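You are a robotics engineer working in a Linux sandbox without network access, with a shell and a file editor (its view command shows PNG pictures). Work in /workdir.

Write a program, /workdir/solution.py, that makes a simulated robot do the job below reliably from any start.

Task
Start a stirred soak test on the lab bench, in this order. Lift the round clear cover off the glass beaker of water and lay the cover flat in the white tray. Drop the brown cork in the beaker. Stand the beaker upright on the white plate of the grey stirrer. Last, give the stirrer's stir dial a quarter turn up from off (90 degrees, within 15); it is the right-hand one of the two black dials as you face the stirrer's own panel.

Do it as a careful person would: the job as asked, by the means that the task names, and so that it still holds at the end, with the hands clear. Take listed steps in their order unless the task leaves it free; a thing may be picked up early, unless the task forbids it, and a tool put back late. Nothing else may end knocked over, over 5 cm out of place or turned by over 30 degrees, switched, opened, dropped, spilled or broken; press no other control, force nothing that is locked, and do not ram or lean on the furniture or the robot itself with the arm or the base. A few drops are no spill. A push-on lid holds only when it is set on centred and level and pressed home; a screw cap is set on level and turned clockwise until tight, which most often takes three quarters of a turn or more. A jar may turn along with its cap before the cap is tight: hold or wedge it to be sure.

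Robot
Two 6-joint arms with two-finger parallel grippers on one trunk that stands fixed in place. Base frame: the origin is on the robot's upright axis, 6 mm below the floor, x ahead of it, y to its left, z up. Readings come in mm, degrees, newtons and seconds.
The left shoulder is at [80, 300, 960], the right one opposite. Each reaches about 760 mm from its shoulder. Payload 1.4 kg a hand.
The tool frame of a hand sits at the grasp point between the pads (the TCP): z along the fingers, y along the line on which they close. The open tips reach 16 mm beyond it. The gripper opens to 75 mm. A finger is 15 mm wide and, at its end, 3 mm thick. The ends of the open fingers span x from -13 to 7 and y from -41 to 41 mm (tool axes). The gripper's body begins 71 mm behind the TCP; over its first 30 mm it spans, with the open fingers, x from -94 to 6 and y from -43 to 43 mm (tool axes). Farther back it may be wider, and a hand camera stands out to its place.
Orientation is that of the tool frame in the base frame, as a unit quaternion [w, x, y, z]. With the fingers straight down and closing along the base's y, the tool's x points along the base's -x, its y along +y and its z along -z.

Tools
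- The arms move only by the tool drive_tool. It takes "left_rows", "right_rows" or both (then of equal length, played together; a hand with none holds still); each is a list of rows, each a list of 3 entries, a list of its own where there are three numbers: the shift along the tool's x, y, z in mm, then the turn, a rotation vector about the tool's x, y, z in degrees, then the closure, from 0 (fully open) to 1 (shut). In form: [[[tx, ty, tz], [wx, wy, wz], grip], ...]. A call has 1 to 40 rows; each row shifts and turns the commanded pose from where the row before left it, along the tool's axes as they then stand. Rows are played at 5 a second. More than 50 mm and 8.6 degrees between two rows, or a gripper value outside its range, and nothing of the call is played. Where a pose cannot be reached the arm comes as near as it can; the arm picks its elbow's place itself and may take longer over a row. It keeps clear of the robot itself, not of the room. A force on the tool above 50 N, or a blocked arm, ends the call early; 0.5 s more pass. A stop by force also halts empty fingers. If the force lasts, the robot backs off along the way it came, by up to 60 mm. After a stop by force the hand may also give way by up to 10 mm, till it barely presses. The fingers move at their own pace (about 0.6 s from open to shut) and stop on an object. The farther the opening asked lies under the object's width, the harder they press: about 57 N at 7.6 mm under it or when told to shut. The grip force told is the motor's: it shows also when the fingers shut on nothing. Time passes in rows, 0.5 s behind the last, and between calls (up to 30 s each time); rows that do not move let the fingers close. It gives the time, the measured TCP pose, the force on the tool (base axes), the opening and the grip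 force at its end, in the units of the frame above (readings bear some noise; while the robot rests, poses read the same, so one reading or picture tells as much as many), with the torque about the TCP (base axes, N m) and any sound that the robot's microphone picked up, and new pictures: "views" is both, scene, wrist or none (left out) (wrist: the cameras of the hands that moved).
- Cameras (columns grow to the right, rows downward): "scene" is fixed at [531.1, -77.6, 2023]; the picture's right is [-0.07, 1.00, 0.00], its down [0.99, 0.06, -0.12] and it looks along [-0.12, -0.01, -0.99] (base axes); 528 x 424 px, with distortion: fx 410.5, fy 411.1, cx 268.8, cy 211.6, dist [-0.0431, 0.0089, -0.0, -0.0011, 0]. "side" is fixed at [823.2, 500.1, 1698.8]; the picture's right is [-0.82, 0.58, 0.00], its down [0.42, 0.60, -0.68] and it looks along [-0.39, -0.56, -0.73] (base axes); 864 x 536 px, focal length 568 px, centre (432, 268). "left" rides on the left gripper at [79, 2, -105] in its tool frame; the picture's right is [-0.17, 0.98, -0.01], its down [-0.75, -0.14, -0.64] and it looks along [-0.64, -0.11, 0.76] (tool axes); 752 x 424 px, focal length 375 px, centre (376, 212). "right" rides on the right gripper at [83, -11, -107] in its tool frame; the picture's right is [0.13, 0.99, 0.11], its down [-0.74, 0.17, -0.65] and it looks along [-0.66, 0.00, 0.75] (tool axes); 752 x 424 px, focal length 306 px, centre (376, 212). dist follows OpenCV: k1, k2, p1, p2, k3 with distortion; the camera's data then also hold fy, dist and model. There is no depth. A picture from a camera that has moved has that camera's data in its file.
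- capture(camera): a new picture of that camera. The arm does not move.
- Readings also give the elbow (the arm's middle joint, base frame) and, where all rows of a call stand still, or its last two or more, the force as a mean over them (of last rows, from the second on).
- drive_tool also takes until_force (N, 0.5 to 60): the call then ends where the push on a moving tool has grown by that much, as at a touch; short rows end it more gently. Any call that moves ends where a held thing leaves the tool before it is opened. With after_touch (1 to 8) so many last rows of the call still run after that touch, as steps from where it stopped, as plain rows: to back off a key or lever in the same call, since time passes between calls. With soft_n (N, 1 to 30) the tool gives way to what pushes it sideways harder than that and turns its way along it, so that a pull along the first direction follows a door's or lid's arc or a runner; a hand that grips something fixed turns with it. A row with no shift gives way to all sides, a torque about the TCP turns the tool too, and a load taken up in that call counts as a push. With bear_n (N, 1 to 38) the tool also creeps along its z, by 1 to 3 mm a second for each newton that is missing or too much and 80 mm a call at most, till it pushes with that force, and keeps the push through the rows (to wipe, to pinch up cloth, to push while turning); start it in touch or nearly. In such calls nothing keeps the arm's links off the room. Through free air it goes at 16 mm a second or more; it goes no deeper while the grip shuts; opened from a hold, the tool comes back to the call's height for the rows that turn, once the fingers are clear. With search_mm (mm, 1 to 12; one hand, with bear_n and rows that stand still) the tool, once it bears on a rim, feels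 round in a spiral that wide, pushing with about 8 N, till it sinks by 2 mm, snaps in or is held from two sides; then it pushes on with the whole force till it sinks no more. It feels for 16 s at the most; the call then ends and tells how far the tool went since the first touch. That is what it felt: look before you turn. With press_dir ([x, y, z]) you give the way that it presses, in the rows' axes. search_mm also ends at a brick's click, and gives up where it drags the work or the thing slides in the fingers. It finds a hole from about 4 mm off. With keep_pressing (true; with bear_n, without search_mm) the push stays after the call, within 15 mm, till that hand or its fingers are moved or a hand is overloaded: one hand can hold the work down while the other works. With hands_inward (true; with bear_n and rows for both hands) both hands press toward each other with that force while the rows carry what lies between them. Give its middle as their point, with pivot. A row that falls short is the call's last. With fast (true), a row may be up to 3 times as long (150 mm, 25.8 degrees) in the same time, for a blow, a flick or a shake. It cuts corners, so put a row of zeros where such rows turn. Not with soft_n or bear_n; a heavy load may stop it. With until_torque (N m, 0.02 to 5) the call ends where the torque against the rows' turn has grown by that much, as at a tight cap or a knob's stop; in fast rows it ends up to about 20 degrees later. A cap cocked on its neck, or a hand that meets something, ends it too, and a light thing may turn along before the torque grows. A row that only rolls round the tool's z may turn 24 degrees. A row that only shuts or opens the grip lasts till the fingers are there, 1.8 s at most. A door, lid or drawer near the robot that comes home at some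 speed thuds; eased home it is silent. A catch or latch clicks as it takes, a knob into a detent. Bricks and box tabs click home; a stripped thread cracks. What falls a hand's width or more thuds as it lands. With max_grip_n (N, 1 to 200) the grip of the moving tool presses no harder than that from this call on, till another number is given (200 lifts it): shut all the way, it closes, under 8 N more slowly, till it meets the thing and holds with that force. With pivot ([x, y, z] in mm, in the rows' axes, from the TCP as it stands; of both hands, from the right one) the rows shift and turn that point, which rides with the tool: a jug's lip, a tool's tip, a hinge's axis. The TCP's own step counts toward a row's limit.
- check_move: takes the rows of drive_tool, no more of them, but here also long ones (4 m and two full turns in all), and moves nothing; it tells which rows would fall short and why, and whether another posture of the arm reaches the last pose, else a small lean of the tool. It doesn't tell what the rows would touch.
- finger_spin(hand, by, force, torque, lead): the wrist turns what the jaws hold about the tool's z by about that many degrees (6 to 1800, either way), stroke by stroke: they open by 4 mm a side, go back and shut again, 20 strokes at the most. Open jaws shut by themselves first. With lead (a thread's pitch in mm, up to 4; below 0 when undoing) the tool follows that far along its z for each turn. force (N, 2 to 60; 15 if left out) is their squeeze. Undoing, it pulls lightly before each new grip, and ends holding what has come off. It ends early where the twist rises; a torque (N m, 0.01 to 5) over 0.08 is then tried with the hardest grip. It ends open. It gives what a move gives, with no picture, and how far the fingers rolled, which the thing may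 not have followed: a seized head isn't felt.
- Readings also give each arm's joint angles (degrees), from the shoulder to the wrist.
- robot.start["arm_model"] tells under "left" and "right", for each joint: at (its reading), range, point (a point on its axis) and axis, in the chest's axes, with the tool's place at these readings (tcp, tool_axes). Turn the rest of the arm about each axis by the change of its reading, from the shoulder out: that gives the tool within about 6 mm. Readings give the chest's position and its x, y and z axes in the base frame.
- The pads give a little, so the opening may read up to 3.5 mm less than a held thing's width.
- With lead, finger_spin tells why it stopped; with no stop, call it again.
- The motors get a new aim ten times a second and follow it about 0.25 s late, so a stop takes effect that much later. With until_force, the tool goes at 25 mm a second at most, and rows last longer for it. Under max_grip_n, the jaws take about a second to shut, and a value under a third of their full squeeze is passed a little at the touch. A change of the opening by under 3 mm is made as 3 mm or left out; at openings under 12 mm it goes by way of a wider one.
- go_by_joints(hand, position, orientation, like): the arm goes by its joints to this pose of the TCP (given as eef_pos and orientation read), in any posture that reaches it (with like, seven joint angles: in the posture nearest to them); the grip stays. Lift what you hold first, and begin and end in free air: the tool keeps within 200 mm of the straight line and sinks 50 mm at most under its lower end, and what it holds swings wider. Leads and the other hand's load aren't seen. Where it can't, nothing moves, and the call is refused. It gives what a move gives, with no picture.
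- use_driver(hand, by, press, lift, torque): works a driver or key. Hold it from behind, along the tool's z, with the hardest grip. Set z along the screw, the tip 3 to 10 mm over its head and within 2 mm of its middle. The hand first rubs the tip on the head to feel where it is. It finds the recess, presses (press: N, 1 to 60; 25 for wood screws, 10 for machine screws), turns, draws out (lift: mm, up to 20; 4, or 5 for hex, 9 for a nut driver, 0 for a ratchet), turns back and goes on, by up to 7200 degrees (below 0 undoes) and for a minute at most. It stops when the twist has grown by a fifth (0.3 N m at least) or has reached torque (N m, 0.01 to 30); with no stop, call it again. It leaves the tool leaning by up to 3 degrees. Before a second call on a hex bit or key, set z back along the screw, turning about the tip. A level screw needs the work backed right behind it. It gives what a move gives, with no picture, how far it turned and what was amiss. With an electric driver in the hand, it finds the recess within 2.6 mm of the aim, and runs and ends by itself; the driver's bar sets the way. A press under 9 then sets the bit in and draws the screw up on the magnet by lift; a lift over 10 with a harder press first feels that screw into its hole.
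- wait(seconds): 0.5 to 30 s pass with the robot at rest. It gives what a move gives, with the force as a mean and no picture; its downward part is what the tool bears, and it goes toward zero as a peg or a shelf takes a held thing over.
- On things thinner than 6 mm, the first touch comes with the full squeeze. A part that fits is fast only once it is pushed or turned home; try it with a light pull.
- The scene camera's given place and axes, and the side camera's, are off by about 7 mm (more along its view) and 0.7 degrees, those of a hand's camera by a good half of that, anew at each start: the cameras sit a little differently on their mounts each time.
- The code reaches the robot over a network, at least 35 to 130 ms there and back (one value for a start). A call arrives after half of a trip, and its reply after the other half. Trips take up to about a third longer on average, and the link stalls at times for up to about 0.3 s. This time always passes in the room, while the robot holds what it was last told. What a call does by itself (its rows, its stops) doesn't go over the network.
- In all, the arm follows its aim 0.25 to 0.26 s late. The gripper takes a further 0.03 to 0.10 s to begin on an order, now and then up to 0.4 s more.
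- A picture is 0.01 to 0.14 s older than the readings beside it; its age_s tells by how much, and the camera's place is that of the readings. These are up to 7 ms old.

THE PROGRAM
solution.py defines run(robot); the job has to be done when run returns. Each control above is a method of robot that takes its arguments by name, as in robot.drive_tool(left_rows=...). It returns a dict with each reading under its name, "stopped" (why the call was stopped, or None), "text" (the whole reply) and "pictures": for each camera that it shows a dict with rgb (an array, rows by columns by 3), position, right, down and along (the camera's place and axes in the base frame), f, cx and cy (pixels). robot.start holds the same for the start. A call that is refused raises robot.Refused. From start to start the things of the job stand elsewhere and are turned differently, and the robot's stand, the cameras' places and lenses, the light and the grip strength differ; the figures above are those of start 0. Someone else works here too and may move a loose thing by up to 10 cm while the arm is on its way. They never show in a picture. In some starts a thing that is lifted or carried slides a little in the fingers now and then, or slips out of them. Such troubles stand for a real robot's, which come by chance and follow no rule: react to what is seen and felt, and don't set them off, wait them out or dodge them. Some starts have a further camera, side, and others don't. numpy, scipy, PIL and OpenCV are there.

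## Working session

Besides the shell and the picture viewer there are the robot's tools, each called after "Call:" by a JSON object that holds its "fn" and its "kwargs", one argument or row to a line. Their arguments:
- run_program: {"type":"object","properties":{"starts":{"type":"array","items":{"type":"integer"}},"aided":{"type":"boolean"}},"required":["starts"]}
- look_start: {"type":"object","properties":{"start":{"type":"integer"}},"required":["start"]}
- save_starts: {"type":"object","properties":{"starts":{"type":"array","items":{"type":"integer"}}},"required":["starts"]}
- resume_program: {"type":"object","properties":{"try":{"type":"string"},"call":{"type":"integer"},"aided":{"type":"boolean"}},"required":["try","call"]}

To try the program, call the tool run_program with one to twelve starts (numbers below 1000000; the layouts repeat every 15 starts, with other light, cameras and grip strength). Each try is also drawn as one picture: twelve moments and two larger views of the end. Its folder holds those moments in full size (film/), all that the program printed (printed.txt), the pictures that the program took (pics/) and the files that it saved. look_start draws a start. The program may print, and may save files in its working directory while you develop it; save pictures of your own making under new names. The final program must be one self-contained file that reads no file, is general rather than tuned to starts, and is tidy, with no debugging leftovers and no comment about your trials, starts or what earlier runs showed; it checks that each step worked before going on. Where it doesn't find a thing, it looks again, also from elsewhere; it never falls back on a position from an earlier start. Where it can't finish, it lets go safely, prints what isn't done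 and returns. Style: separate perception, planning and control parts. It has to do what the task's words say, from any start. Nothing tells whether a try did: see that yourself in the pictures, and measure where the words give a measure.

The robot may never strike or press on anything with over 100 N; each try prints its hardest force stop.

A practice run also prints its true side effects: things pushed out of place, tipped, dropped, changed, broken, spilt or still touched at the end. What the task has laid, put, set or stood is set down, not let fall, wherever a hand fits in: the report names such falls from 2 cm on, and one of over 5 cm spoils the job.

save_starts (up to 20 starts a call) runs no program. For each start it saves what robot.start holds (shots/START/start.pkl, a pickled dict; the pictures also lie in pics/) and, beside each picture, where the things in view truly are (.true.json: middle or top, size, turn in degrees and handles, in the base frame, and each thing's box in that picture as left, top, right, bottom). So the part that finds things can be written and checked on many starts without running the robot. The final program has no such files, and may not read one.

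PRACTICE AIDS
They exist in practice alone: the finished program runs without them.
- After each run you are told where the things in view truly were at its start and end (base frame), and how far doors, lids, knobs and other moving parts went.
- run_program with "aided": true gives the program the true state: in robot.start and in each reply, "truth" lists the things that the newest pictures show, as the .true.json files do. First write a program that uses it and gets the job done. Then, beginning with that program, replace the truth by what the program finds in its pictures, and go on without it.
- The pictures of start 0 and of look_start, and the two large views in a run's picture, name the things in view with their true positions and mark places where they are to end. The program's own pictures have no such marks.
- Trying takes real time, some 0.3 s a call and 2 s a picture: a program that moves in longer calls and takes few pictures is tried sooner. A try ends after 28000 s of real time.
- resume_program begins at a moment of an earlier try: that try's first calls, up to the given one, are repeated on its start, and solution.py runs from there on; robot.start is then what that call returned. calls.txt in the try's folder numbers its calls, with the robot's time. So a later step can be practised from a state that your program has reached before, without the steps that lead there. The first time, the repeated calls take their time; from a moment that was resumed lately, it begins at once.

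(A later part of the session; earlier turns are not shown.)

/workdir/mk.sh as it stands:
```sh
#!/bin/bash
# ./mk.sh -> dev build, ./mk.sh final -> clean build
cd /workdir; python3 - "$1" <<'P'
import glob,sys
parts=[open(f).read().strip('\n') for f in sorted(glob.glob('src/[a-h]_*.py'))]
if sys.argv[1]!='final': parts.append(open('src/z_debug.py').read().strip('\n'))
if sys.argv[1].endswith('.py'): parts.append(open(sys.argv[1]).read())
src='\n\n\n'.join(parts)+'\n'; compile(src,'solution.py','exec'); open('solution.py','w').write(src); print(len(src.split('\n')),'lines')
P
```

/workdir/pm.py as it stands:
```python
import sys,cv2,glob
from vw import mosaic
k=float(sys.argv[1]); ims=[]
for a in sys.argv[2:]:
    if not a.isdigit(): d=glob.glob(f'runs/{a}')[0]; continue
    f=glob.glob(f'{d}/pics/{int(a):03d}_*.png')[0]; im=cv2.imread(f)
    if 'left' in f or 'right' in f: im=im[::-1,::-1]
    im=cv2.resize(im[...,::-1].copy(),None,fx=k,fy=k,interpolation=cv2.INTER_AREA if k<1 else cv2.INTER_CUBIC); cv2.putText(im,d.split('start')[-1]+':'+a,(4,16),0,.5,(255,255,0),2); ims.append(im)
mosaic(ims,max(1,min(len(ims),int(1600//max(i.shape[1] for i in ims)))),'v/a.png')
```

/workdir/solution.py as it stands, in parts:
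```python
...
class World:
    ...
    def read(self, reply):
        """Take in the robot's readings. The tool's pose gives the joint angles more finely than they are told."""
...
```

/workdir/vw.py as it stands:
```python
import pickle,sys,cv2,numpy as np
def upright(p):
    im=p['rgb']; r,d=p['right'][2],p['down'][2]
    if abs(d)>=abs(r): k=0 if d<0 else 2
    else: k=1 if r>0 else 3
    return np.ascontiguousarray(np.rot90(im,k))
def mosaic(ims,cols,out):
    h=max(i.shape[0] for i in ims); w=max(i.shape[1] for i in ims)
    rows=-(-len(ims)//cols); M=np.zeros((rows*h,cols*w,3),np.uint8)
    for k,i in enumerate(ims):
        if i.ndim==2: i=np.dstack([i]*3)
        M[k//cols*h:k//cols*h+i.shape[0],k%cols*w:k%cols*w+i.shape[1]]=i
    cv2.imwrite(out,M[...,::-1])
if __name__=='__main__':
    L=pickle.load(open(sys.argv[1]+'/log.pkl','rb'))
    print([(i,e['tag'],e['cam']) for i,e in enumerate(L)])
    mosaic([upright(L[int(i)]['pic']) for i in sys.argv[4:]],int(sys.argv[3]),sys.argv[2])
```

```bash
cd /workdir && ./mk.sh final && python3 - <<'P'
import ast,re,collections
s=open('solution.py').read(); t=ast.parse(s)
loads=collections.Counter(n.id for n in ast.walk(t) if isinstance(n,ast.Name) and isinstance(n.ctx,ast.Load))
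loads.update(n.attr for n in ast.walk(t) if isinstance(n,ast.Attribute) and isinstance(n.ctx,ast.Load))
defs={n.name for n in ast.walk(t) if isinstance(n,(ast.FunctionDef,ast.ClassDef))}
defs|={n.id for n in ast.walk(t) if isinstance(n,ast.Name) and isinstance(n.ctx,ast.Store)}
defs|={n.attr for n in ast.walk(t) if isinstance(n,ast.Attribute) and isinstance(n.ctx,ast.Store)}
defs|={(a.asname or a.name) for n in ast.walk(t) if isinstance(n,(ast.Import,ast.ImportFrom)) for a in n.names}
print('unused',sorted(d for d in defs if not loads[d] and not d.startswith('_')))
for f in ast.walk(t):
    if isinstance(f,ast.FunctionDef):
        used={n.id for n in ast.walk(f) if isinstance(n,ast.Name) and isinstance(n.ctx,ast.Load)}
        st={n.id for n in ast.walk(f) if isinstance(n,ast.Name) and isinstance(n.ctx,ast.Store)}|{a.arg for a in f.args.args}
        u=st-used-{'_','self','cls'}
        if u: print(f.name,u)
print('longest line',max(map(len,s.split('\n'))))
P
grep -n -i "truth\|open(\|pickle\|debug\|trial\|start [0-9]\|imwrite\|sleep\|print(" solution.py; sed -n 110,211p src/a_geom.py; sed -n 60,250p src/b_fit.py
```

```text
1819 lines
unused ['run']
longest line 136
1790:                print(f"Setback: {trouble}")
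1813:            print("Not done:", ", ".join(list(steps)[index:]))
1816:        print("All steps are done.")
1818:        print("The beaker fell from the fingers on the way, so water may have been spilt.")
        self.upper, self.fore, self.palm = (complex(*(b - a)[::2]) for a, b in zip(points[1:4], points[2:4] + [wrist]))
        self.wrist = (links[-1] @ self.tool).local(wrist)
        self.senses = np.sign([axes[0][2], axes[4][2], axes[5][0]])

    def links(self, angles):
        """How each link has moved from where the model has it."""
        links = [Pose()]
        for point, axis, change in zip(self.points, self.axes, angles - self.rest):
            turn = spin(axis * change)
            links.append(links[-1] @ Pose(point - turn @ point, turn))
        return links[1:]

    def forward(self, angles):
        return self.links(angles)[-1] @ self.tool

    def inverse(self, pose):
        """Joint angles for a pose of the tool, with the elbow up; None if it is too far."""
        wrist = pose(self.wrist)
        slew = bearing(wrist - self.base)
        across, _, along = pose.R.T @ spin(UP * slew)
        pitch = np.arctan2(-along[2], along[0])
        beneath = np.array([-np.sin(pitch), 0.0, -np.cos(pitch)])
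        yaw = np.degrees(np.arcsin(np.clip(along[1], -1, 1)))
        roll = np.degrees(np.arctan2(np.linalg.det([beneath, across, along]), beneath @ across))
        span = complex(norm((wrist - self.base)[:2]), wrist[2]) - self.shoulder - self.palm * np.exp(-1j * pitch)
        upper, fore = abs(self.upper), abs(self.fore)
        cosine = (abs(span) ** 2 - upper ** 2 - fore ** 2) / (2 * upper * fore)
        if abs(cosine) > 1:
            return None
        bend = np.arccos(cosine)
        shoulder = np.angle(self.upper / span * (upper + fore * np.exp(-1j * bend)))
        elbow = bend - np.angle(self.upper / self.fore)
        pitches = np.degrees([shoulder, elbow + np.pi / 2, pitch - shoulder - elbow])
        return np.array([slew * self.senses[0], *pitches, 90 + yaw * self.senses[1], roll * self.senses[2]])


def oblong(length, width, z=0.0, corner=0.0):
    """A level ring of points round a rectangle, counterclockwise, with rounded corners if asked."""
    signs = np.array([[1, 1], [-1, 1], [-1, -1], [1, -1]])
    steps = np.array([0, 30, 60, 90] if corner else [0])
    angles = np.radians(90 * np.arange(4)[:, None] + steps).ravel()
    centres = np.repeat(signs * [length / 2 - corner, width / 2 - corner], len(steps), axis=0)
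    return np.column_stack([centres + corner * np.c_[np.cos(angles), np.sin(angles)], np.full(len(angles), z)])


def circle(radius, z=0.0, count=48):
    angles = np.arange(count) * 2 * np.pi / count
    return np.column_stack([radius * np.cos(angles), radius * np.sin(angles), np.full(count, z)])


class Solid:
    """The convex body between two rings of points, with what a picture shows of it.

    tone names the colour channel that sets it off and the sign of the step into it (0: either way).
    shown names the edges to look for: its outline along the first ring, the last ring and the sides, and the whole rim.
    """

    def __init__(self, first, last, tone=("light", 0), shown="first last sides", clear=False):
        self.points = np.vstack([first, last])
        self.count, self.tone, self.shown, self.clear = len(first), tone, shown, clear

    def placed(self, pose, scale=1.0):
        return Solid(*np.split(pose(self.points * scale), 2), self.tone, self.shown, self.clear)

    @cached_property
    def planes(self):
        """Outward normals and offsets of the side faces, then of the two ends."""
        first, last = np.split(self.points, 2)
        normals = np.cross(np.roll(last, -1, 0) - first, last - np.roll(first, -1, 0))
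        ends = [np.cross(ring - ring[0], np.roll(ring, -1, 0) - ring[0]).sum(0) for ring in (first, last)]
        normals = np.vstack([normals, *ends])
        anchors = np.vstack([(first + last + np.roll(first + last, -1, 0)) / 4, first.mean(0), last.mean(0)])
        outward = np.sign(np.sum(normals * (anchors - self.points.mean(0)), 1))
        normals *= (outward / np.linalg.norm(normals, axis=1))[:, None]
        return normals, np.sum(normals * anchors, 1)

    def distance(self, points):
        """How far points lie outside of it, at least; below zero inside."""
        normals, offsets = self.planes
        return (points @ normals.T - offsets).max(-1)

    def hides(self, eye, points, slack=3.0):
        normals, offsets = self.planes
        rates = (points - eye) @ normals.T + 1e-9
        shares = (offsets - normals @ eye) / rates
        enters, leaves = np.where(rates < 0, shares, 0).max(1), np.where(rates > 0, shares, np.inf).min(1)
        return (enters < leaves) & ((1 - enters) * np.linalg.norm(points - eye, axis=1) > slack)

    def edges(self, eye):
        """The shown edges as pairs of indices into its points."""
        normals, offsets = self.planes
        facing, n = normals @ eye > offsets, self.count
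        this, following = np.arange(n), (np.arange(n) + 1) % n
        groups = {"first": (this, following, facing[:n] != facing[n]),
                  "last": (this + n, following + n, facing[:n] != facing[n + 1]),
                  "sides": (following, following + n, facing[:n] != facing[following]),
                  "rim": (this + n, following + n, np.full(n, True))}
        return np.vstack([np.zeros((0, 2), int)] + [np.c_[a, b][drawn] for name, (a, b, drawn) in groups.items() if name in self.shown])
        flat = local[..., :2] / np.maximum(local[..., 2:], 5.0)
        if self.distortion is not None:
            k1, k2, p1, p2, k3 = self.distortion
            r2 = np.minimum(np.sum(flat ** 2, -1, keepdims=True), 2.0)
            flat = flat * (1 + r2 * (k1 + r2 * (k2 + r2 * k3)) + 2 * flat @ [[p2], [p1]]) + r2 * [p2, p1]
        return flat * self.focal + self.centre


def sample(image, pixels, border=cv2.BORDER_REPLICATE):
    """An image's values at a 2-D array of pixels."""
    return cv2.remap(image, pixels.astype(np.float32), None, cv2.INTER_LINEAR, borderMode=border)


class Belief:
    """Named groups of numbers with one joint Gaussian uncertainty."""

    def __init__(self, mean=(), covariance=np.zeros((0, 0)), slots=()):
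        self.mean, self.covariance, self.slots = np.array(mean, float), covariance.copy(), dict(slots)

    def __contains__(self, name):
        return name in self.slots

    def __getitem__(self, name):
        return self.mean[self.slots[name]]

    def shifted(self, indices=(), change=0.0):
        other = Belief(self.mean, self.covariance, self.slots)
        other.mean[list(indices)] += change
        return other

    def indices(self, names):
        return np.concatenate([self.slots[name] for name in dict.fromkeys(names)])

    def set(self, name, values, spread):
        """Add a group, or forget what was known of it."""
        if name not in self.slots:
            self.slots[name] = len(self.mean) + np.arange(len(values))
            self.mean, self.covariance = np.pad(self.mean, (0, len(values))), np.pad(self.covariance, (0, len(values)))
        slot = self.slots[name]
        self.mean[slot] = values
        self.covariance[slot, :] = self.covariance[:, slot] = 0
        return self.loosen(name, spread)

    def loosen(self, name, spread):
        slot = self.slots[name]
        self.covariance[slot, slot] += np.square(spread) + 1e-12
        return self

    def fade(self, name, kept, spread):
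        """Let a group drift back toward zero with this spread, keeping a share of what it was."""
        slot = self.slots[name]
        self.mean[slot] *= kept
        self.covariance[slot, :] *= kept
        self.covariance[:, slot] *= kept
        self.loosen(name, np.sqrt(1 - kept ** 2) * np.asarray(spread))

    def informed(self, indices, rows, misses):
        """The belief after measurements rows @ change = misses, each of unit noise."""
        weight, linked = rows.T @ rows, self.covariance[:, indices]
        gain = linked @ np.linalg.inv(np.eye(len(indices)) + weight @ linked[indices])
        covariance = self.covariance - gain @ weight @ linked.T
        return Belief(self.mean + gain @ rows.T @ misses, (covariance + covariance.T) / 2, self.slots)


class Outline:
    """Points along the edges that a view should show of some things, and how they move with the belief."""

    def __init__(self, view, belief, names, indices=(), spacing=4.0):
        picture, camera = view.picture, view.camera(belief)
        solids = [(name, solid) for name in names for solid in view.solids(belief, name)]
        screens = [solid for name in view.screens if name not in names for solid in view.solids(belief, name)]
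        screens += [solid for name, solid in solids if name in view.screens]
        points = np.vstack([solid.points for _, solid in solids])
        pixels, in_front = picture.project(camera, points), camera.local(points)[:, 2] > 10
        parts, start = [], 0
        for index, (name, solid) in enumerate(solids):
            pairs = solid.edges(camera.p) + start
            spans = pixels[pairs[:, 1]] - pixels[pairs[:, 0]]
            lengths = np.minimum(np.linalg.norm(spans, axis=1), 600) * in_front[pairs].all(1)
            marks = np.arange(spacing / 2, lengths.sum(), spacing)
            edge = np.searchsorted(np.cumsum(lengths), marks)
            share = ((np.cumsum(lengths)[edge] - marks) / lengths[edge])[:, None]
            a, b = pairs[edge].T
            spots = share * pixels[a] + (1 - share) * pixels[b]
            normals = spans[edge] @ [[0, 1], [-1, 0]] / np.linalg.norm(spans[edge], axis=1, keepdims=True)
            middle = pixels[start:start + len(solid.points)].mean(0)
            normals *= np.where(np.sum(normals * (middle - spots), 1) * (solid.tone[1] or 1) < 0, -1, 1)[:, None]
            seen = view.shows(name, spots)
            near = share / camera.local(points[a])[:, 2:], (1 - share) / camera.local(points[b])[:, 2:]
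            places = (near[0] * points[a] + near[1] * points[b]) / (near[0] + near[1])
            for screen in screens:
                if screen is not solid and not screen.clear and seen.any():
                    seen &= ~screen.hides(camera.p, places)
            parts.append([part[seen] for part in (a, b, share, spots, normals, np.full(len(a), index))])
            start += len(solid.points)
        a, b, share, self.spots, self.normals, owner = map(np.concatenate, zip(*parts))
        self.picture = picture
        self.channel = np.array([solid.tone[0] for _, solid in solids])[owner]
        self.signed = np.array([solid.tone[1] != 0 for _, solid in solids])[owner]
        self.pixel_size = camera.local((points[a] + points[b]) / 2)[:, 2] / picture.focal[0]
        self.motion = np.zeros((len(a), 2, len(indices)))
        for column, index in enumerate(indices):
            other = belief.shifted([index], 1e-3)
            moved = np.vstack([solid.points for name in names for solid in view.solids(other, name)])
            change = (picture.project(view.camera(other), moved) - pixels) / 1e-3
            self.motion[..., column] = share * change[a] + (1 - share) * change[b]

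    def kinds(self):
        for channel, signed in sorted(set(zip(self.channel, self.signed))):
            yield channel, signed, np.flatnonzero((self.channel == channel) & (self.signed == signed))

    def scores(self, changes, tolerance, most=260):
        """For each row of changes to the belief: about how many of the points come to lie on an edge."""
        total, stride = np.zeros(len(changes)), 1 + len(self.spots) // most
        for channel, signed, which in self.kinds():
            which, layers = which[::stride], self.picture.edge_map(channel, signed, tolerance)
            angles = np.arctan2(self.normals[which, 1], self.normals[which, 0])
            sector = np.rint(angles * len(layers) / (2 * np.pi)).astype(int) % len(layers)
            cells = ((self.spots[which, :, None] + self.motion[which] @ changes.T + 0.5) / 2).astype(int)
            column, row = np.clip(cells[:, 0], 0, layers.shape[2] - 1), np.clip(cells[:, 1], 0, layers.shape[1] - 1)
            total += stride / 255 * layers[sector[:, None], row, column].sum(0)
        return total

    def offsets(self, reach):
        """How far along its normal each point is from the best edge nearby, and that edge's strength (0 to 1)."""
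        steps = np.arange(-reach - 0.5, reach + 0.6, 0.5)
        offset, strength = np.zeros((2, len(self.spots)))
        for channel, signed, which in self.kinds():
            normals = self.normals[which, None]
            tangents = normals @ [[0, 1], [-1, 0]]
            line = self.spots[which, None] + steps[:, None] * normals
            slope = np.mean([sample(self.picture.slopes[channel], line + side * tangents) for side in (-2, 0, 2)], 0)
            across, along = np.sum(slope * normals, 2), np.sum(slope * tangents, 2)
            across = across if signed else np.abs(across)
            before, here, after = across[:, :-2], across[:, 1:-1], across[:, 2:]
            peaks = np.maximum(here - np.abs(along[:, 1:-1]), 0) * (here > before) * (here >= after)
            best = np.arange(len(which)), np.argmax(peaks * np.exp(-(steps[1:-1] / reach) ** 2), 1)
            bend = np.minimum(before[best] - 2 * here[best] + after[best], -1e-9)
            offset[which] = steps[1:-1][best[1]] + np.clip(0.25 * (before[best] - after[best]) / bend, -0.25, 0.25)
            strength[which] = peaks[best] ** 2 / (peaks[best] ** 2 + 0.5)
        return offset, strength

    def support(self):
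        """The share of the outline that lies on edges; less where little of it is in view."""
        offset, strength = self.offsets(3.0)
        hits = strength * np.exp(-0.5 * (offset / np.hypot(0.9, 0.5 / self.pixel_size)) ** 2)
        return float(hits.sum() / (len(hits) + 5))


def search(view, belief, names, indices):
    """The change of the belief, within its uncertainty, that lays the things best on the picture's edges."""
    random = np.random.default_rng(0)
    values, vectors = np.linalg.eigh(belief.covariance[np.ix_(indices, indices)])
    root = vectors * np.sqrt(np.maximum(values, 0))
    outline = Outline(view, belief, names, indices)
    if len(outline.spots) < 8:
        return np.zeros(len(indices))
    effect = outline.motion.reshape(-1, len(indices)) @ root
    values, vectors = np.linalg.eigh(effect.T @ effect / len(outline.spots))
    telling = values >= min(0.1, values[-1])
    travel, basis = np.sqrt(values[telling]), root @ vectors[:, telling]
    crowd = np.vstack([np.zeros(len(travel)), 1.2 * random.standard_normal((5000, len(travel)))])
    for tolerance in [step for step in (16, 8, 4) if step < 1.5 * travel[-1]] + [2]:
        for _ in range(5):
            merit = 0.3 * outline.scores(crowd @ basis.T, tolerance) - 0.5 * np.sum(crowd ** 2, 1)
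            elite = crowd[np.argsort(-merit)[:50]]
            parents = elite[random.integers(len(elite), size=(3, 700))]
            jitter = random.standard_normal(parents[0].shape) * np.minimum(0.5, 0.4 * tolerance / travel)
            crowd = np.vstack([elite, parents[0] + random.random((700, 1)) * (0.7 * (parents[1] - parents[2]) + jitter)])
    return basis @ crowd[0]


def fit(view, names, belief, guess):
    """The belief after fitting the named things to a view, searching from a guess, and their outline as it then lies."""
    indices = belief.indices(view.groups(names))
    current = guess.shifted(indices, search(view, guess, names, indices))
    for reach in (4.0, 3.0, 2.5, 2.0):
        outline = Outline(view, current, names, indices)
        if not len(outline.spots):
            break
        offset, strength = outline.offsets(reach)
        rows = np.einsum("nik,ni->nk", outline.motion, outline.normals)
        misses = offset + rows @ (current.mean - belief.mean)[indices]
        noise = np.hypot(0.5, 0.3 / outline.pixel_size)
        for _ in range(4):
            left = (misses - rows @ (current.mean - belief.mean)[indices]) / (noise * reach / 2)
            weight = np.sqrt(strength / (1 + left ** 2)) / (2.5 * noise)
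            current = belief.informed(indices, rows * weight[:, None], misses * weight)
    return current, Outline(view, current, names)
```

```bash
cd /workdir && cp solution.py v2_solution.py && md5sum solution.py
```

```text
26b2ab2199c8f0bb5ecd536d5a99cb23  solution.py
```

Call:
{"fn": "run_program", "kwargs": {
  "starts": [140,141,142,143,144,145,146,147]
}}

```text
start 140: the program ran to its end; ended at 187 s after 98 calls; force stops 0; side effects: none; picture: runs/025_start140/film.png
truly, at the start (base frame, mm): sample pot lid middle [506.0, -473.0, 941.0], turned 152.0 degrees; white weighing tray top [354.0, -518.0, 851.0], turned -43.0 degrees; agglomerate cork middle [704.0, -159.0, 859.0], turned 136.0 degrees; lab beaker middle [508.0, -474.0, 893.0], turned 152.0 degrees; plate top [659.0, -365.0, 944.0], turned -153.0 degrees; stirrer plate stir dial middle [553.0, -250.0, 895.0], turned to 0.0 degrees (shut 0.0, open 180.0); water jug middle [215.0, -689.0, 915.0], turned -128.0 degrees; weighing tray middle [354.0, -518.0, 861.0], turned -43.0 degrees; wet bench right drawer middle [395.0, -574.0, 739.0], slid to 0.0 (shut 0.0, open 318.0); lab balance tare button middle [428.0, -814.0, 906.0], slid to -0.0 (shut 0.0, open 2.0)
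truly, at the end (base frame, mm): sample pot lid middle [356.0, -522.0, 854.0], turned 145.0 degrees; white weighing tray top [354.0, -518.0, 851.0], turned -43.0 degrees; agglomerate cork middle [672.0, -362.0, 969.0], turned -160.0 degrees; lab beaker middle [665.0, -365.0, 989.0], turned -164.0 degrees; plate top [659.0, -365.0, 944.0], turned -153.0 degrees; stirrer plate stir dial middle [553.0, -250.0, 895.0], turned to 90.1 degrees (shut 0.0, open 180.0); weighing tray middle [354.0, -518.0, 861.0], turned -43.0 degrees; water jug middle [215.0, -689.0, 915.0], turned -128.0 degrees
truly, parts that move: stirrer plate stir dial turns from 0 (shut) to 180 (open) degrees: 0 at the start, 0 to 90.2 on the way, 90.1 at the end; wet bench right drawer slides from 0 (shut) to 318 (open) mm: 0 at the start, 0 to 0 on the way, 0 at the end; lab balance tare button slides from 0 (shut) to 2 (open) mm: -0 at the start, -0 to -0 on the way, -0 at the end; stirrer plate heat dial turns from 270 (shut) to 0 (open) degrees: 270 at the start, 270 to 270 on the way, 270 at the end; wet bench left drawer slides from 0 (shut) to 318 (open) mm: 0 at the start, 0 to 0 on the way, 0 at the end
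All steps are done.

start 141: the program ran to its end; ended at 211 s after 109 calls; force stops 0; side effects: none; picture: runs/025_start141/film.png
truly, at the start (base frame, mm): sample pot lid middle [664.0, -49.0, 1009.0], turned 167.0 degrees; white weighing tray top [653.0, -326.0, 912.0], turned -15.0 degrees; agglomerate cork middle [620.0, 354.0, 920.0], turned 175.0 degrees; lab beaker middle [666.0, -49.0, 958.0], turned 167.0 degrees; plate top [716.0, 146.0, 1012.0], turned -110.0 degrees; stirrer plate stir dial middle [547.0, 159.0, 960.0], turned to 0.0 degrees (shut 0.0, open 180.0); stirrer plate heat dial middle [580.0, 247.0, 960.0], turned to 270.0 degrees (shut 270.0, open 0.0); weighing tray middle [653.0, -326.0, 923.0], turned -15.0 degrees; water jug middle [560.0, -499.0, 981.0], turned -84.0 degrees; wet bench right drawer middle [646.0, -206.0, 791.0], slid to 0.0 (shut 0.0, open 344.0); lab bottle middle [619.0, 518.0, 975.0], turned -98.0 degrees; cap middle [619.0, 518.0, 1035.0], turned -98.0 degrees; stirrer plate middle [701.0, 152.0, 960.0], turned -110.0 degrees; wet bench left drawer middle [703.0, 446.0, 791.0], slid to 0.0 (shut 0.0, open 344.0)
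truly, at the end (base frame, mm): sample pot lid middle [659.0, -326.0, 915.0], turned 132.0 degrees; white weighing tray top [653.0, -326.0, 912.0], turned -15.0 degrees; agglomerate cork middle [706.0, 146.0, 1040.0], turned 177.0 degrees; lab beaker middle [705.0, 148.0, 1061.0], turned -174.0 degrees; plate top [716.0, 146.0, 1012.0], turned -110.0 degrees; stirrer plate stir dial middle [547.0, 159.0, 960.0], turned to 89.9 degrees (shut 0.0, open 180.0); stirrer plate heat dial middle [580.0, 247.0, 960.0], turned to 270.0 degrees (shut 270.0, open 0.0); water jug middle [560.0, -499.0, 981.0], turned -84.0 degrees; cap middle [619.0, 518.0, 1035.0], turned -98.0 degrees
truly, parts that move: stirrer plate stir dial turns from 0 (shut) to 180 (open) degrees: 0 at the start, 0 to 89.9 on the way, 89.9 at the end; stirrer plate heat dial turns from 270 (shut) to 0 (open) degrees: 270 at the start, 270 to 270 on the way, 270 at the end; wet bench right drawer slides from 0 (shut) to 344 (open) mm: 0 at the start, 0 to 0 on the way, 0 at the end; wet bench left drawer slides from 0 (shut) to 344 (open) mm: 0 at the start, 0 to 0 on the way, 0 at the end; lab balance tare button slides from 0 (shut) to 2 (open) mm: -0 at the start, -0 to -0 on the way, -0 at the end; lab balance side door slides from 0 (shut) to 112 (open) mm: 0 at the start, 0 to 0 on the way, 0 at the end
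All steps are done.

start 142: the program ran to its end; ended at 244 s after 121 calls; force stops 0; side effects: none; picture: runs/025_start142/film.png
truly, at the start (base frame, mm): sample pot lid middle [621.0, -50.0, 1018.0], turned -177.0 degrees; white weighing tray top [613.0, -276.0, 919.0], turned 155.0 degrees; agglomerate cork middle [518.0, 356.0, 928.0], turned -176.0 degrees; lab beaker middle [623.0, -50.0, 965.0], turned -177.0 degrees; plate top [656.0, 160.0, 1020.0], turned -82.0 degrees; stirrer plate stir dial middle [500.0, 92.0, 967.0], turned to 0.0 degrees (shut 0.0, open 180.0); stirrer plate heat dial middle [487.0, 185.0, 967.0], turned to 270.0 degrees (shut 270.0, open 0.0); lab bottle middle [493.0, 523.0, 991.0], turned -125.0 degrees; weighing tray middle [613.0, -276.0, 930.0], turned 155.0 degrees; wet bench left drawer middle [587.0, 460.0, 797.0], slid to 0.0 (shut 0.0, open 348.0); cap middle [493.0, 523.0, 1059.0], turned -125.0 degrees; wet bench right drawer middle [629.0, -199.0, 797.0], slid to 0.0 (shut 0.0, open 348.0); stirrer plate middle [640.0, 158.0, 968.0], turned -82.0 degrees; water jug middle [641.0, -474.0, 988.0], turned -118.0 degrees
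truly, at the end (base frame, mm): sample pot lid middle [621.0, -277.0, 922.0], turned 160.0 degrees; white weighing tray top [613.0, -276.0, 919.0], turned 155.0 degrees; agglomerate cork middle [661.0, 157.0, 1048.0], turned -35.0 degrees; lab beaker middle [661.0, 157.0, 1070.0], turned -179.0 degrees; plate top [656.0, 160.0, 1020.0], turned -82.0 degrees; stirrer plate stir dial middle [500.0, 91.0, 967.0], turned to 89.9 degrees (shut 0.0, open 180.0); stirrer plate heat dial middle [487.0, 185.0, 967.0], turned to 270.0 degrees (shut 270.0, open 0.0); cap middle [493.0, 523.0, 1059.0], turned -125.0 degrees; lab bottle middle [493.0, 523.0, 991.0], turned -125.0 degrees; weighing tray middle [613.0, -276.0, 930.0], turned 155.0 degrees; stirrer plate middle [640.0, 158.0, 968.0], turned -82.0 degrees
truly, parts that move: stirrer plate stir dial turns from 0 (shut) to 180 (open) degrees: 0 at the start, 0 to 89.9 on the way, 89.9 at the end; stirrer plate heat dial turns from 270 (shut) to 0 (open) degrees: 270 at the start, 270 to 270 on the way, 270 at the end; wet bench left drawer slides from 0 (shut) to 348 (open) mm: 0 at the start, 0 to 0 on the way, 0 at the end; wet bench right drawer slides from 0 (shut) to 348 (open) mm: 0 at the start, 0 to 0 on the way, 0 at the end; lab balance tare button slides from 0 (shut) to 2 (open) mm: -0 at the start, -0 to -0 on the way, -0 at the end; lab balance side door slides from 0 (shut) to 113 (open) mm: 0 at the start, 0 to 0 on the way, 0 at the end
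All steps are done.

start 143: the program ran to its end; ended at 231 s after 124 calls; force stops 0; side effects: none; picture: runs/025_start143/film.png
truly, at the start (base frame, mm): sample pot lid middle [488.0, -419.0, 926.0], turned 140.0 degrees; white weighing tray top [352.0, -585.0, 838.0], turned -64.0 degrees; agglomerate cork middle [703.0, -132.0, 845.0], turned 134.0 degrees; lab beaker middle [489.0, -420.0, 879.0], turned 140.0 degrees; plate top [660.0, -339.0, 928.0], turned -133.0 degrees; stirrer plate stir dial middle [523.0, -269.0, 881.0], turned to 0.0 degrees (shut 0.0, open 180.0); water jug middle [137.0, -663.0, 901.0], turned -105.0 degrees; weighing tray middle [352.0, -585.0, 849.0], turned -64.0 degrees; wet bench right drawer middle [389.0, -531.0, 728.0], slid to -0.0 (shut 0.0, open 312.0); lab balance tare button middle [415.0, -768.0, 892.0], slid to -0.0 (shut 0.0, open 2.0); soak jar middle [-42.0, -824.0, 883.0], turned 178.0 degrees; soak jar middle [33.0, -915.0, 883.0], turned -106.0 degrees; soak jar middle [107.0, -986.0, 883.0], turned -135.0 degrees; balance pan middle [525.0, -798.0, 922.0], turned -145.0 degrees
truly, at the end (base frame, mm): sample pot lid middle [359.0, -589.0, 841.0], turned 139.0 degrees; white weighing tray top [352.0, -585.0, 838.0], turned -64.0 degrees; lab beaker middle [663.0, -343.0, 973.0], turned 172.0 degrees; plate top [660.0, -339.0, 928.0], turned -133.0 degrees; stirrer plate stir dial middle [523.0, -269.0, 881.0], turned to 90.0 degrees (shut 0.0, open 180.0); stirrer plate heat dial middle [581.0, -207.0, 881.0], turned to 270.0 degrees (shut 270.0, open 0.0); weighing tray middle [352.0, -585.0, 849.0], turned -64.0 degrees
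truly, parts that move: stirrer plate stir dial turns from 0 (shut) to 180 (open) degrees: 0 at the start, 0 to 90 on the way, 90 at the end; wet bench right drawer slides from 0 (shut) to 312 (open) mm: -0 at the start, -0 to -0 on the way, -0 at the end; lab balance tare button slides from 0 (shut) to 2 (open) mm: -0 at the start, -0 to -0 on the way, -0 at the end; stirrer plate heat dial turns from 270 (shut) to 0 (open) degrees: 270 at the start, 270 to 270 on the way, 270 at the end; lab balance side door slides from 0 (shut) to 102 (open) mm: 0 at the start, 0 to 0 on the way, 0 at the end; wet bench left drawer slides from 0 (shut) to 312 (open) mm: 0 at the start, 0 to 0 on the way, 0 at the end
Setback: the right arm stopped short (stopped in row 7 (right hand): the held thing left the tool; the commanded pose is now the measured one)
All steps are done.
The beaker fell from the fingers on the way, so water may have been spilt.

start 144: the program ran to its end; ended at 203 s after 108 calls; force stops 0; side effects: none; picture: runs/025_start144/film.png
truly, at the start (base frame, mm): sample pot lid middle [644.0, -41.0, 1039.0], turned -163.0 degrees; white weighing tray top [666.0, -257.0, 939.0], turned 67.0 degrees; agglomerate cork middle [576.0, 361.0, 948.0], turned -179.0 degrees; lab beaker middle [646.0, -40.0, 986.0], turned -163.0 degrees; plate top [722.0, 162.0, 1041.0], turned -89.0 degrees; stirrer plate stir dial middle [556.0, 112.0, 988.0], turned to 0.0 degrees (shut 0.0, open 180.0); stirrer plate heat dial middle [555.0, 207.0, 988.0], turned to 270.0 degrees (shut 270.0, open 0.0); lab bottle middle [559.0, 525.0, 1002.0], turned -102.0 degrees; weighing tray middle [666.0, -257.0, 951.0], turned 67.0 degrees; wet bench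 right drawer middle [664.0, -205.0, 815.0], slid to -0.0 (shut 0.0, open 352.0); cap middle [559.0, 525.0, 1062.0], turned -102.0 degrees; wet bench left drawer middle [650.0, 464.0, 815.0], slid to 0.0 (shut 0.0, open 352.0); water jug middle [659.0, -518.0, 1017.0], turned -46.0 degrees; stirrer plate middle [705.0, 162.0, 988.0], turned -89.0 degrees
truly, at the end (base frame, mm): sample pot lid middle [667.0, -257.0, 942.0], turned 177.0 degrees; white weighing tray top [666.0, -257.0, 939.0], turned 67.0 degrees; agglomerate cork middle [715.0, 167.0, 1070.0], turned -45.0 degrees; lab beaker middle [712.0, 163.0, 1092.0], turned -165.0 degrees; plate top [722.0, 162.0, 1041.0], turned -89.0 degrees; stirrer plate stir dial middle [556.0, 112.0, 988.0], turned to 90.2 degrees (shut 0.0, open 180.0); stirrer plate heat dial middle [555.0, 207.0, 988.0], turned to 270.0 degrees (shut 270.0, open 0.0); cap middle [559.0, 525.0, 1062.0], turned -102.0 degrees; lab bottle middle [559.0, 525.0, 1002.0], turned -102.0 degrees
truly, parts that move: stirrer plate stir dial turns from 0 (shut) to 180 (open) degrees: 0 at the start, 0 to 90.5 on the way, 90.2 at the end; stirrer plate heat dial turns from 270 (shut) to 0 (open) degrees: 270 at the start, 270 to 270 on the way, 270 at the end; wet bench right drawer slides from 0 (shut) to 352 (open) mm: -0 at the start, -0 to -0 on the way, -0 at the end; wet bench left drawer slides from 0 (shut) to 352 (open) mm: 0 at the start, 0 to 0 on the way, 0 at the end; lab balance tare button slides from 0 (shut) to 2 (open) mm: -0 at the start, -0 to -0 on the way, -0 at the end; lab balance side door slides from 0 (shut) to 115 (open) mm: 0 at the start, 0 to 0 on the way, 0 at the end
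All steps are done.

start 145: the program ran to its end; ended at 222 s after 108 calls; force stops 0; side effects: none; picture: runs/025_start145/film.png
truly, at the start (base frame, mm): sample pot lid middle [636.0, 12.0, 948.0], turned 164.0 degrees; white weighing tray top [610.0, -145.0, 858.0], turned 1.0 degrees; agglomerate cork middle [582.0, 372.0, 865.0], turned 176.0 degrees; lab beaker middle [638.0, 11.0, 899.0], turned 164.0 degrees; plate top [689.0, 195.0, 950.0], turned -84.0 degrees; stirrer plate stir dial middle [543.0, 135.0, 901.0], turned to 0.0 degrees (shut 0.0, open 180.0); stirrer plate heat dial middle [534.0, 222.0, 901.0], turned to 270.0 degrees (shut 270.0, open 0.0); water jug middle [540.0, -456.0, 923.0], turned -49.0 degrees; weighing tray middle [610.0, -145.0, 869.0], turned 1.0 degrees; stirrer plate middle [674.0, 193.0, 902.0], turned -84.0 degrees; wet bench right drawer middle [620.0, -148.0, 744.0], slid to 0.0 (shut 0.0, open 320.0); lab bottle middle [587.0, 531.0, 917.0], turned -69.0 degrees; cap middle [587.0, 531.0, 973.0], turned -69.0 degrees; wet bench left drawer middle [657.0, 460.0, 744.0], slid to 0.0 (shut 0.0, open 320.0); soak jar middle [499.0, -659.0, 905.0], turned -80.0 degrees; lab balance tare button middle [803.0, -309.0, 913.0], slid to -0.0 (shut 0.0, open 2.0)
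truly, at the end (base frame, mm): sample pot lid middle [619.0, -145.0, 860.0], turned 155.0 degrees; white weighing tray top [610.0, -145.0, 858.0], turned 1.0 degrees; agglomerate cork middle [685.0, 199.0, 976.0], turned -27.0 degrees; lab beaker middle [691.0, 193.0, 996.0], turned 155.0 degrees; plate top [689.0, 195.0, 950.0], turned -84.0 degrees; stirrer plate stir dial middle [543.0, 135.0, 901.0], turned to 90.1 degrees (shut 0.0, open 180.0); stirrer plate heat dial middle [534.0, 222.0, 901.0], turned to 270.0 degrees (shut 270.0, open 0.0); water jug middle [540.0, -456.0, 923.0], turned -49.0 degrees; cap middle [587.0, 531.0, 973.0], turned -69.0 degrees
truly, parts that move: stirrer plate stir dial turns from 0 (shut) to 180 (open) degrees: 0 at the start, 0 to 90.3 on the way, 90.1 at the end; stirrer plate heat dial turns from 270 (shut) to 0 (open) degrees: 270 at the start, 270 to 270 on the way, 270 at the end; wet bench right drawer slides from 0 (shut) to 320 (open) mm: 0 at the start, 0 to 0 on the way, 0 at the end; wet bench left drawer slides from 0 (shut) to 320 (open) mm: 0 at the start, 0 to 0 on the way, 0 at the end; lab balance tare button slides from 0 (shut) to 2 (open) mm: -0 at the start, -0 to -0 on the way, -0 at the end; lab balance side door slides from 0 (shut) to 104 (open) mm: 0 at the start, 0 to 0 on the way, 0 at the end
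All steps are done.

start 146: the program ran to its end; ended at 712 s after 281 calls; force stops 0; side effects: beaker tipped; spilled 52 ml or g; something was spilt; picture: runs/025_start146/film.png
truly, at the start (base frame, mm): sample pot lid middle [680.0, -127.0, 948.0], turned -169.0 degrees; white weighing tray top [714.0, -281.0, 858.0], turned 82.0 degrees; agglomerate cork middle [618.0, 242.0, 865.0], turned 180.0 degrees; lab beaker middle [681.0, -126.0, 900.0], turned -169.0 degrees; plate top [744.0, 56.0, 950.0], turned -77.0 degrees; stirrer plate stir dial middle [607.0, -22.0, 902.0], turned to 0.0 degrees (shut 0.0, open 180.0); lab bottle middle [603.0, 405.0, 917.0], turned -114.0 degrees; cap middle [603.0, 405.0, 973.0], turned -114.0 degrees; stirrer plate heat dial middle [587.0, 63.0, 902.0], turned to 270.0 degrees (shut 270.0, open 0.0); weighing tray middle [714.0, -281.0, 868.0], turned 82.0 degrees; wet bench left drawer middle [687.0, 333.0, 745.0], slid to 0.0 (shut 0.0, open 319.0); wet bench right drawer middle [686.0, -273.0, 745.0], slid to 0.0 (shut 0.0, open 319.0); water jug middle [600.0, -575.0, 929.0], turned -37.0 degrees; sponge middle [642.0, 589.0, 870.0]; stirrer plate middle [729.0, 52.0, 902.0], turned -77.0 degrees
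truly, at the end (base frame, mm): sample pot lid middle [720.0, -281.0, 860.0], turned 178.0 degrees; white weighing tray top [714.0, -281.0, 858.0], turned 82.0 degrees; lab beaker middle [640.0, -134.0, 886.0], turned 103.0 degrees; plate top [744.0, 56.0, 950.0], turned -77.0 degrees; stirrer plate stir dial middle [607.0, -22.0, 902.0], turned to 0.0 degrees (shut 0.0, open 180.0); cap middle [603.0, 405.0, 973.0], turned -114.0 degrees; lab bottle middle [603.0, 405.0, 917.0], turned -114.0 degrees
truly, parts that move: stirrer plate stir dial turns from 0 (shut) to 180 (open) degrees: 0 at the start, 0 to 0 on the way, 0 at the end; stirrer plate heat dial turns from 270 (shut) to 0 (open) degrees: 270 at the start, 270 to 270 on the way, 270 at the end; wet bench left drawer slides from 0 (shut) to 319 (open) mm: 0 at the start, 0 to 0 on the way, 0 at the end; wet bench right drawer slides from 0 (shut) to 319 (open) mm: 0 at the start, 0 to 0 on the way, 0 at the end; lab balance tare button slides from 0 (shut) to 2 (open) mm: -0 at the start, -0 to -0 on the way, -0 at the end; lab balance side door slides from 0 (shut) to 104 (open) mm: 0 at the start, 0 to 0 on the way, 0 at the end
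Setback: the right arm stopped short (stopped in row 7 (right hand): the held thing left the tool; the commanded pose is now the measured one)
Setback: the beaker is nowhere to be seen
Setback: the beaker is nowhere to be seen
Setback: the beaker is nowhere to be seen
Setback: the beaker is nowhere to be seen
Setback: the beaker is nowhere to be seen
Not done: stand the beaker on the stirrer, turn the stir dial, clear the hands
The beaker fell from the fingers on the way, so water may have been spilt.

start 147: the program ran to its end; ended at 198 s after 108 calls; force stops 0; side effects: none; picture: runs/025_start147/film.png
truly, at the start (base frame, mm): sample pot lid middle [668.0, 83.0, 919.0], turned -160.0 degrees; white weighing tray top [709.0, -160.0, 831.0], turned 0.0 degrees; agglomerate cork middle [557.0, 439.0, 838.0], turned -174.0 degrees; lab beaker middle [669.0, 84.0, 872.0], turned -160.0 degrees; plate top [678.0, 273.0, 922.0], turned -73.0 degrees; stirrer plate stir dial middle [548.0, 190.0, 874.0], turned to 0.0 degrees (shut 0.0, open 180.0); stirrer plate heat dial middle [524.0, 271.0, 874.0], turned to 270.0 degrees (shut 270.0, open 0.0); stirrer plate middle [664.0, 269.0, 874.0], turned -73.0 degrees; water jug middle [700.0, -338.0, 893.0], turned -49.0 degrees; lab bottle middle [539.0, 587.0, 889.0], turned -143.0 degrees; cap middle [539.0, 587.0, 944.0], turned -143.0 degrees; weighing tray middle [709.0, -160.0, 841.0], turned 0.0 degrees; wet bench left drawer middle [615.0, 535.0, 720.0], slid to 0.0 (shut 0.0, open 313.0); soak jar middle [652.0, -566.0, 878.0], turned -109.0 degrees; wet bench right drawer middle [676.0, -57.0, 720.0], slid to -0.0 (shut 0.0, open 313.0)
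truly, at the end (base frame, mm): sample pot lid middle [713.0, -157.0, 833.0], turned -180.0 degrees; white weighing tray top [709.0, -160.0, 831.0], turned 0.0 degrees; agglomerate cork middle [677.0, 272.0, 947.0], turned 153.0 degrees; lab beaker middle [680.0, 271.0, 966.0], turned -173.0 degrees; plate top [678.0, 273.0, 922.0], turned -73.0 degrees; stirrer plate stir dial middle [548.0, 190.0, 874.0], turned to 90.0 degrees (shut 0.0, open 180.0); stirrer plate heat dial middle [524.0, 271.0, 874.0], turned to 270.0 degrees (shut 270.0, open 0.0)
truly, parts that move: stirrer plate stir dial turns from 0 (shut) to 180 (open) degrees: 0 at the start, 0 to 90 on the way, 90 at the end; stirrer plate heat dial turns from 270 (shut) to 0 (open) degrees: 270 at the start, 270 to 270 on the way, 270 at the end; wet bench left drawer slides from 0 (shut) to 313 (open) mm: 0 at the start, 0 to 0 on the way, 0 at the end; wet bench right drawer slides from 0 (shut) to 313 (open) mm: -0 at the start, -0 to -0 on the way, -0 at the end; lab balance tare button slides from 0 (shut) to 2 (open) mm: -0 at the start, -0 to -0 on the way, -0 at the end; lab balance side door slides from 0 (shut) to 102 (open) mm: 0 at the start, 0 to 0 on the way, 0 at the end
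All steps are done.
```

View /workdir/runs/025_start143/film.png

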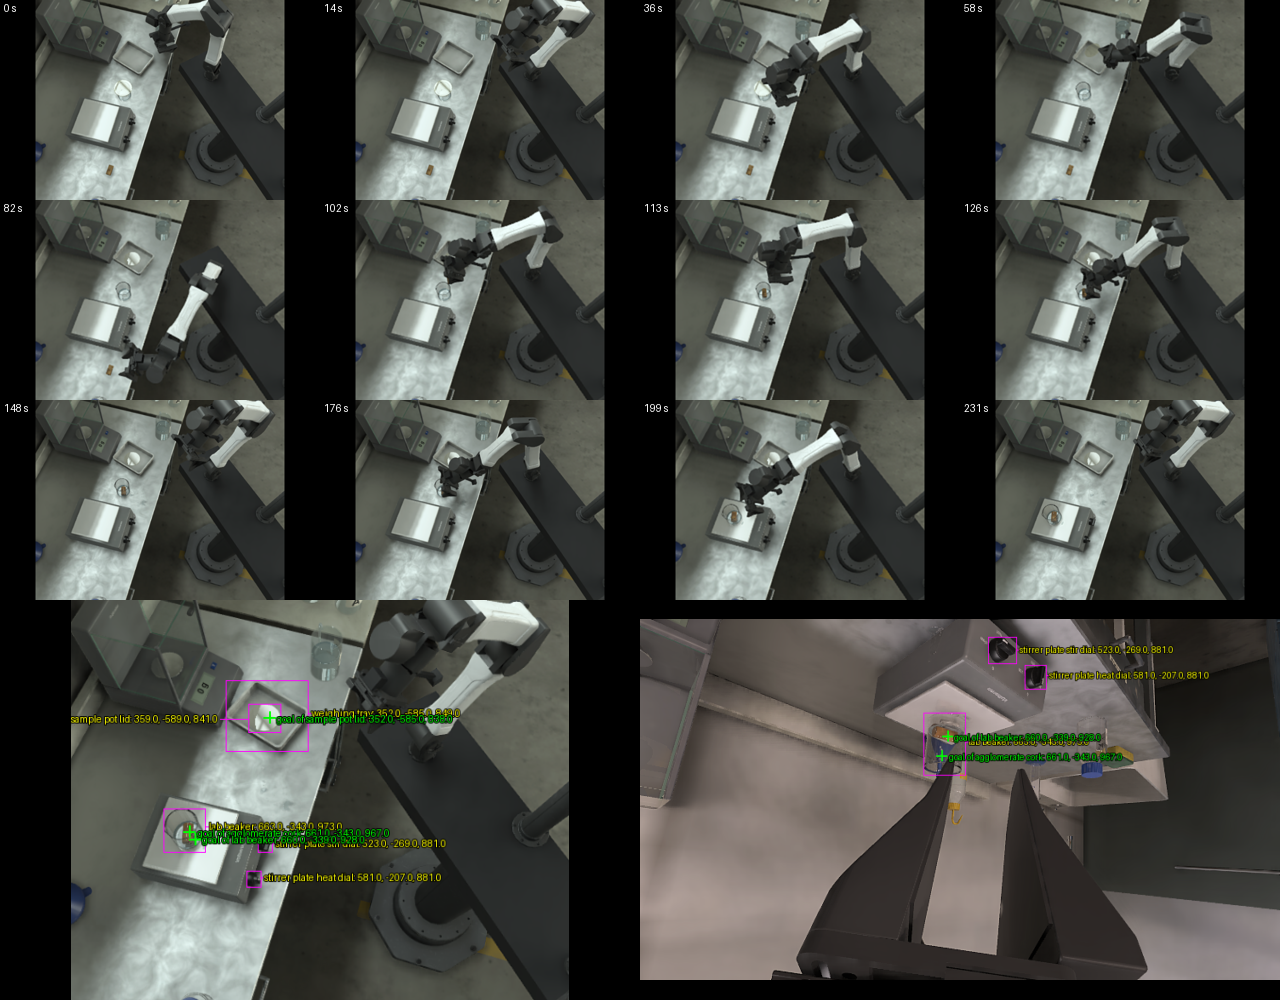

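```bash
cd /workdir; for s in 143 146; do ls runs/025_start$s/pics | tr '\n' ' ' | cut -c1-700; echo; grep -n -B6 -A3 "left the\|stop" runs/025_start$s/calls.txt | cut -c1-140| head -14; done; ls runs/025_start146 runs/025_start146/film
```

```text
000_left.json 000_left.png 000_right.json 000_right.png 000_scene.json 000_scene.png 000_side.json 000_side.png 009_scene.json 009_scene.png 010_side.json 010_side.png 011_scene.json 011_scene.png 012_side.json 012_side.png 013_left.json 013_left.png 014_right.json 014_right.png 017_right.json 017_right.png 021_right.json 021_right.png 023_right.json 023_right.png 030_right.json 030_right.png 033_right.json 033_right.png 041_right.json 041_right.png 047_right.json 047_right.png 049_right.json 049_right.png 058_right.json 058_right.png 061_right.json 061_right.png 070_scene.json 070_scene.png 071_side.json 071_side.png 072_right.json 072_right.png 075_right.json 075_right.png 078_right.json 0

000_left.json 000_left.png 000_right.json 000_right.png 000_scene.json 000_scene.png 000_side.json 000_side.png 009_scene.json 009_scene.png 010_side.json 010_side.png 011_scene.json 011_scene.png 012_side.json 012_side.png 013_left.json 013_left.png 014_right.json 014_right.png 017_right.json 017_right.png 021_right.json 021_right.png 023_right.json 023_right.png 031_right.json 031_right.png 033_right.json 033_right.png 041_right.json 041_right.png 046_left.json 046_left.png 050_left.json 050_left.png 053_left.json 053_left.png 063_left.json 063_left.png 066_left.json 066_left.png 067_scene.json 067_scene.png 068_side.json 068_side.png 070_left.json 070_left.png 071_scene.json 071_scene.png

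runs/025_start146:
calls.txt
film
film.png
pics
printed.txt
solution.py

runs/025_start146/film:
00_0s.png
01_57s.png
02_106s.png
03_145s.png
04_212s.png
05_279s.png
06_369s.png
07_446s.png
08_521s.png
09_569s.png
10_643s.png
11_712s.png
```

```bash
cd /workdir && for s in 143 146; do sed -n 72,100p runs/025_start$s/calls.txt | awk '{printf "%s:%s:%s ",$1,$2,substr($4,1,3)}'; echo; ls runs/025_start$s/pics | grep png | sed -n 24,38p | tr '\n' ' '; echo; done; cat runs/019_start62/solution.py; cat runs/019_start62/printed.txt | cut -c1-200
```

```text
72:133.7:dri 73:133.7:cap 74:136.6:dri 75:138.0:dri 76:139.3:dri 77:141.5:dri 78:144.7:dri 79:145.5:go_ 80:147.7:dri 81:147.7:cap 82:147.9:cap 83:148.0:cap 84:148.3:cap 85:163.3:dri 86:166.7:dri 87:166.8:cap 88:169.6:dri 89:169.7:cap 90:171.7:dri 91:173.1:dri 92:174.2:dri 93:175.2:dri 94:175.2:cap 95:175.9:cap 96:176.0:cap 97:180.8:dri 98:182.6:dri 99:183.9:dri 100:184.0:cap 
075_right.png 078_right.png 085_right.png 090_right.png 099_scene.png 100_side.png 101_left.png 102_right.png 106_right.png 108_right.png 114_right.png 115_scene.png 116_side.png 120_right.png 123_right.png 
72:147.3:cap 73:150.4:dri 74:150.4:cap 75:152.6:dri 76:153.6:dri 77:155.0:dri 78:156.2:dri 79:157.2:dri 80:157.3:cap 81:159.7:dri 82:161.5:dri 83:163.1:dri 84:164.5:dri 85:164.6:cap 86:167.6:dri 87:169.2:dri 88:170.6:dri 89:175.0:dri 90:175.8:go_ 91:177.6:dri 92:177.7:cap 93:177.9:cap 94:178.1:cap 95:178.5:cap 96:198.7:dri 97:200.1:dri 98:200.2:cap 99:200.4:cap 100:200.6:cap 
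070_left.png 071_scene.png 072_side.png 083_scene.png 084_side.png 085_right.png 089_right.png 091_right.png 098_right.png 104_right.png 112_scene.png 113_side.png 114_left.png 115_right.png 119_scene.png 
import numpy as np
from scipy.spatial.transform import Rotation
def run(robot):
    r=robot.drive_tool(left_rows=[[[0,0,0],[0,0,0],1]])
    R=Rotation.from_quat(np.roll(r['left_orientation'],-1)).as_matrix()
    for i in range(7):
        r=robot.drive_tool(left_rows=[[(R[2]*20).tolist(),[0,0,0],1]],views='wrist')
        print(r['clock'],r['left_eef_pos'],r['left_opening'],r['left_gripper_force'],r['stopped'],[(t['centre'],t.get('tilt')) for t in r.get('truth') or [] if t['name']=='lab beaker'])
        if r['stopped']: break
242.8 [647.3, 127.5, 930.2] 63.6 59.5 None [([655.0, 129.0, 912.0], 1)]
243.6 [646.3, 127.4, 948.1] 63.6 60.3 None [([654.0, 130.0, 930.0], 1)]
244.3 [645.9, 127.7, 968.2] 64.4 0.2 None [([653.0, 130.0, 929.0], 1)]
245.7 [651.8, 127.2, 998.2] 0.0 45.9 stopped in row 1 (left hand): the held thing left the tool; the commanded pose is now the measured one [([704.0, 153.0, 863.0], 89)]
```

```bash
cd /workdir && python3 pm.py 0.9 025_start143 85 90 025_start146 98 104
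```

```text
(no output)
```

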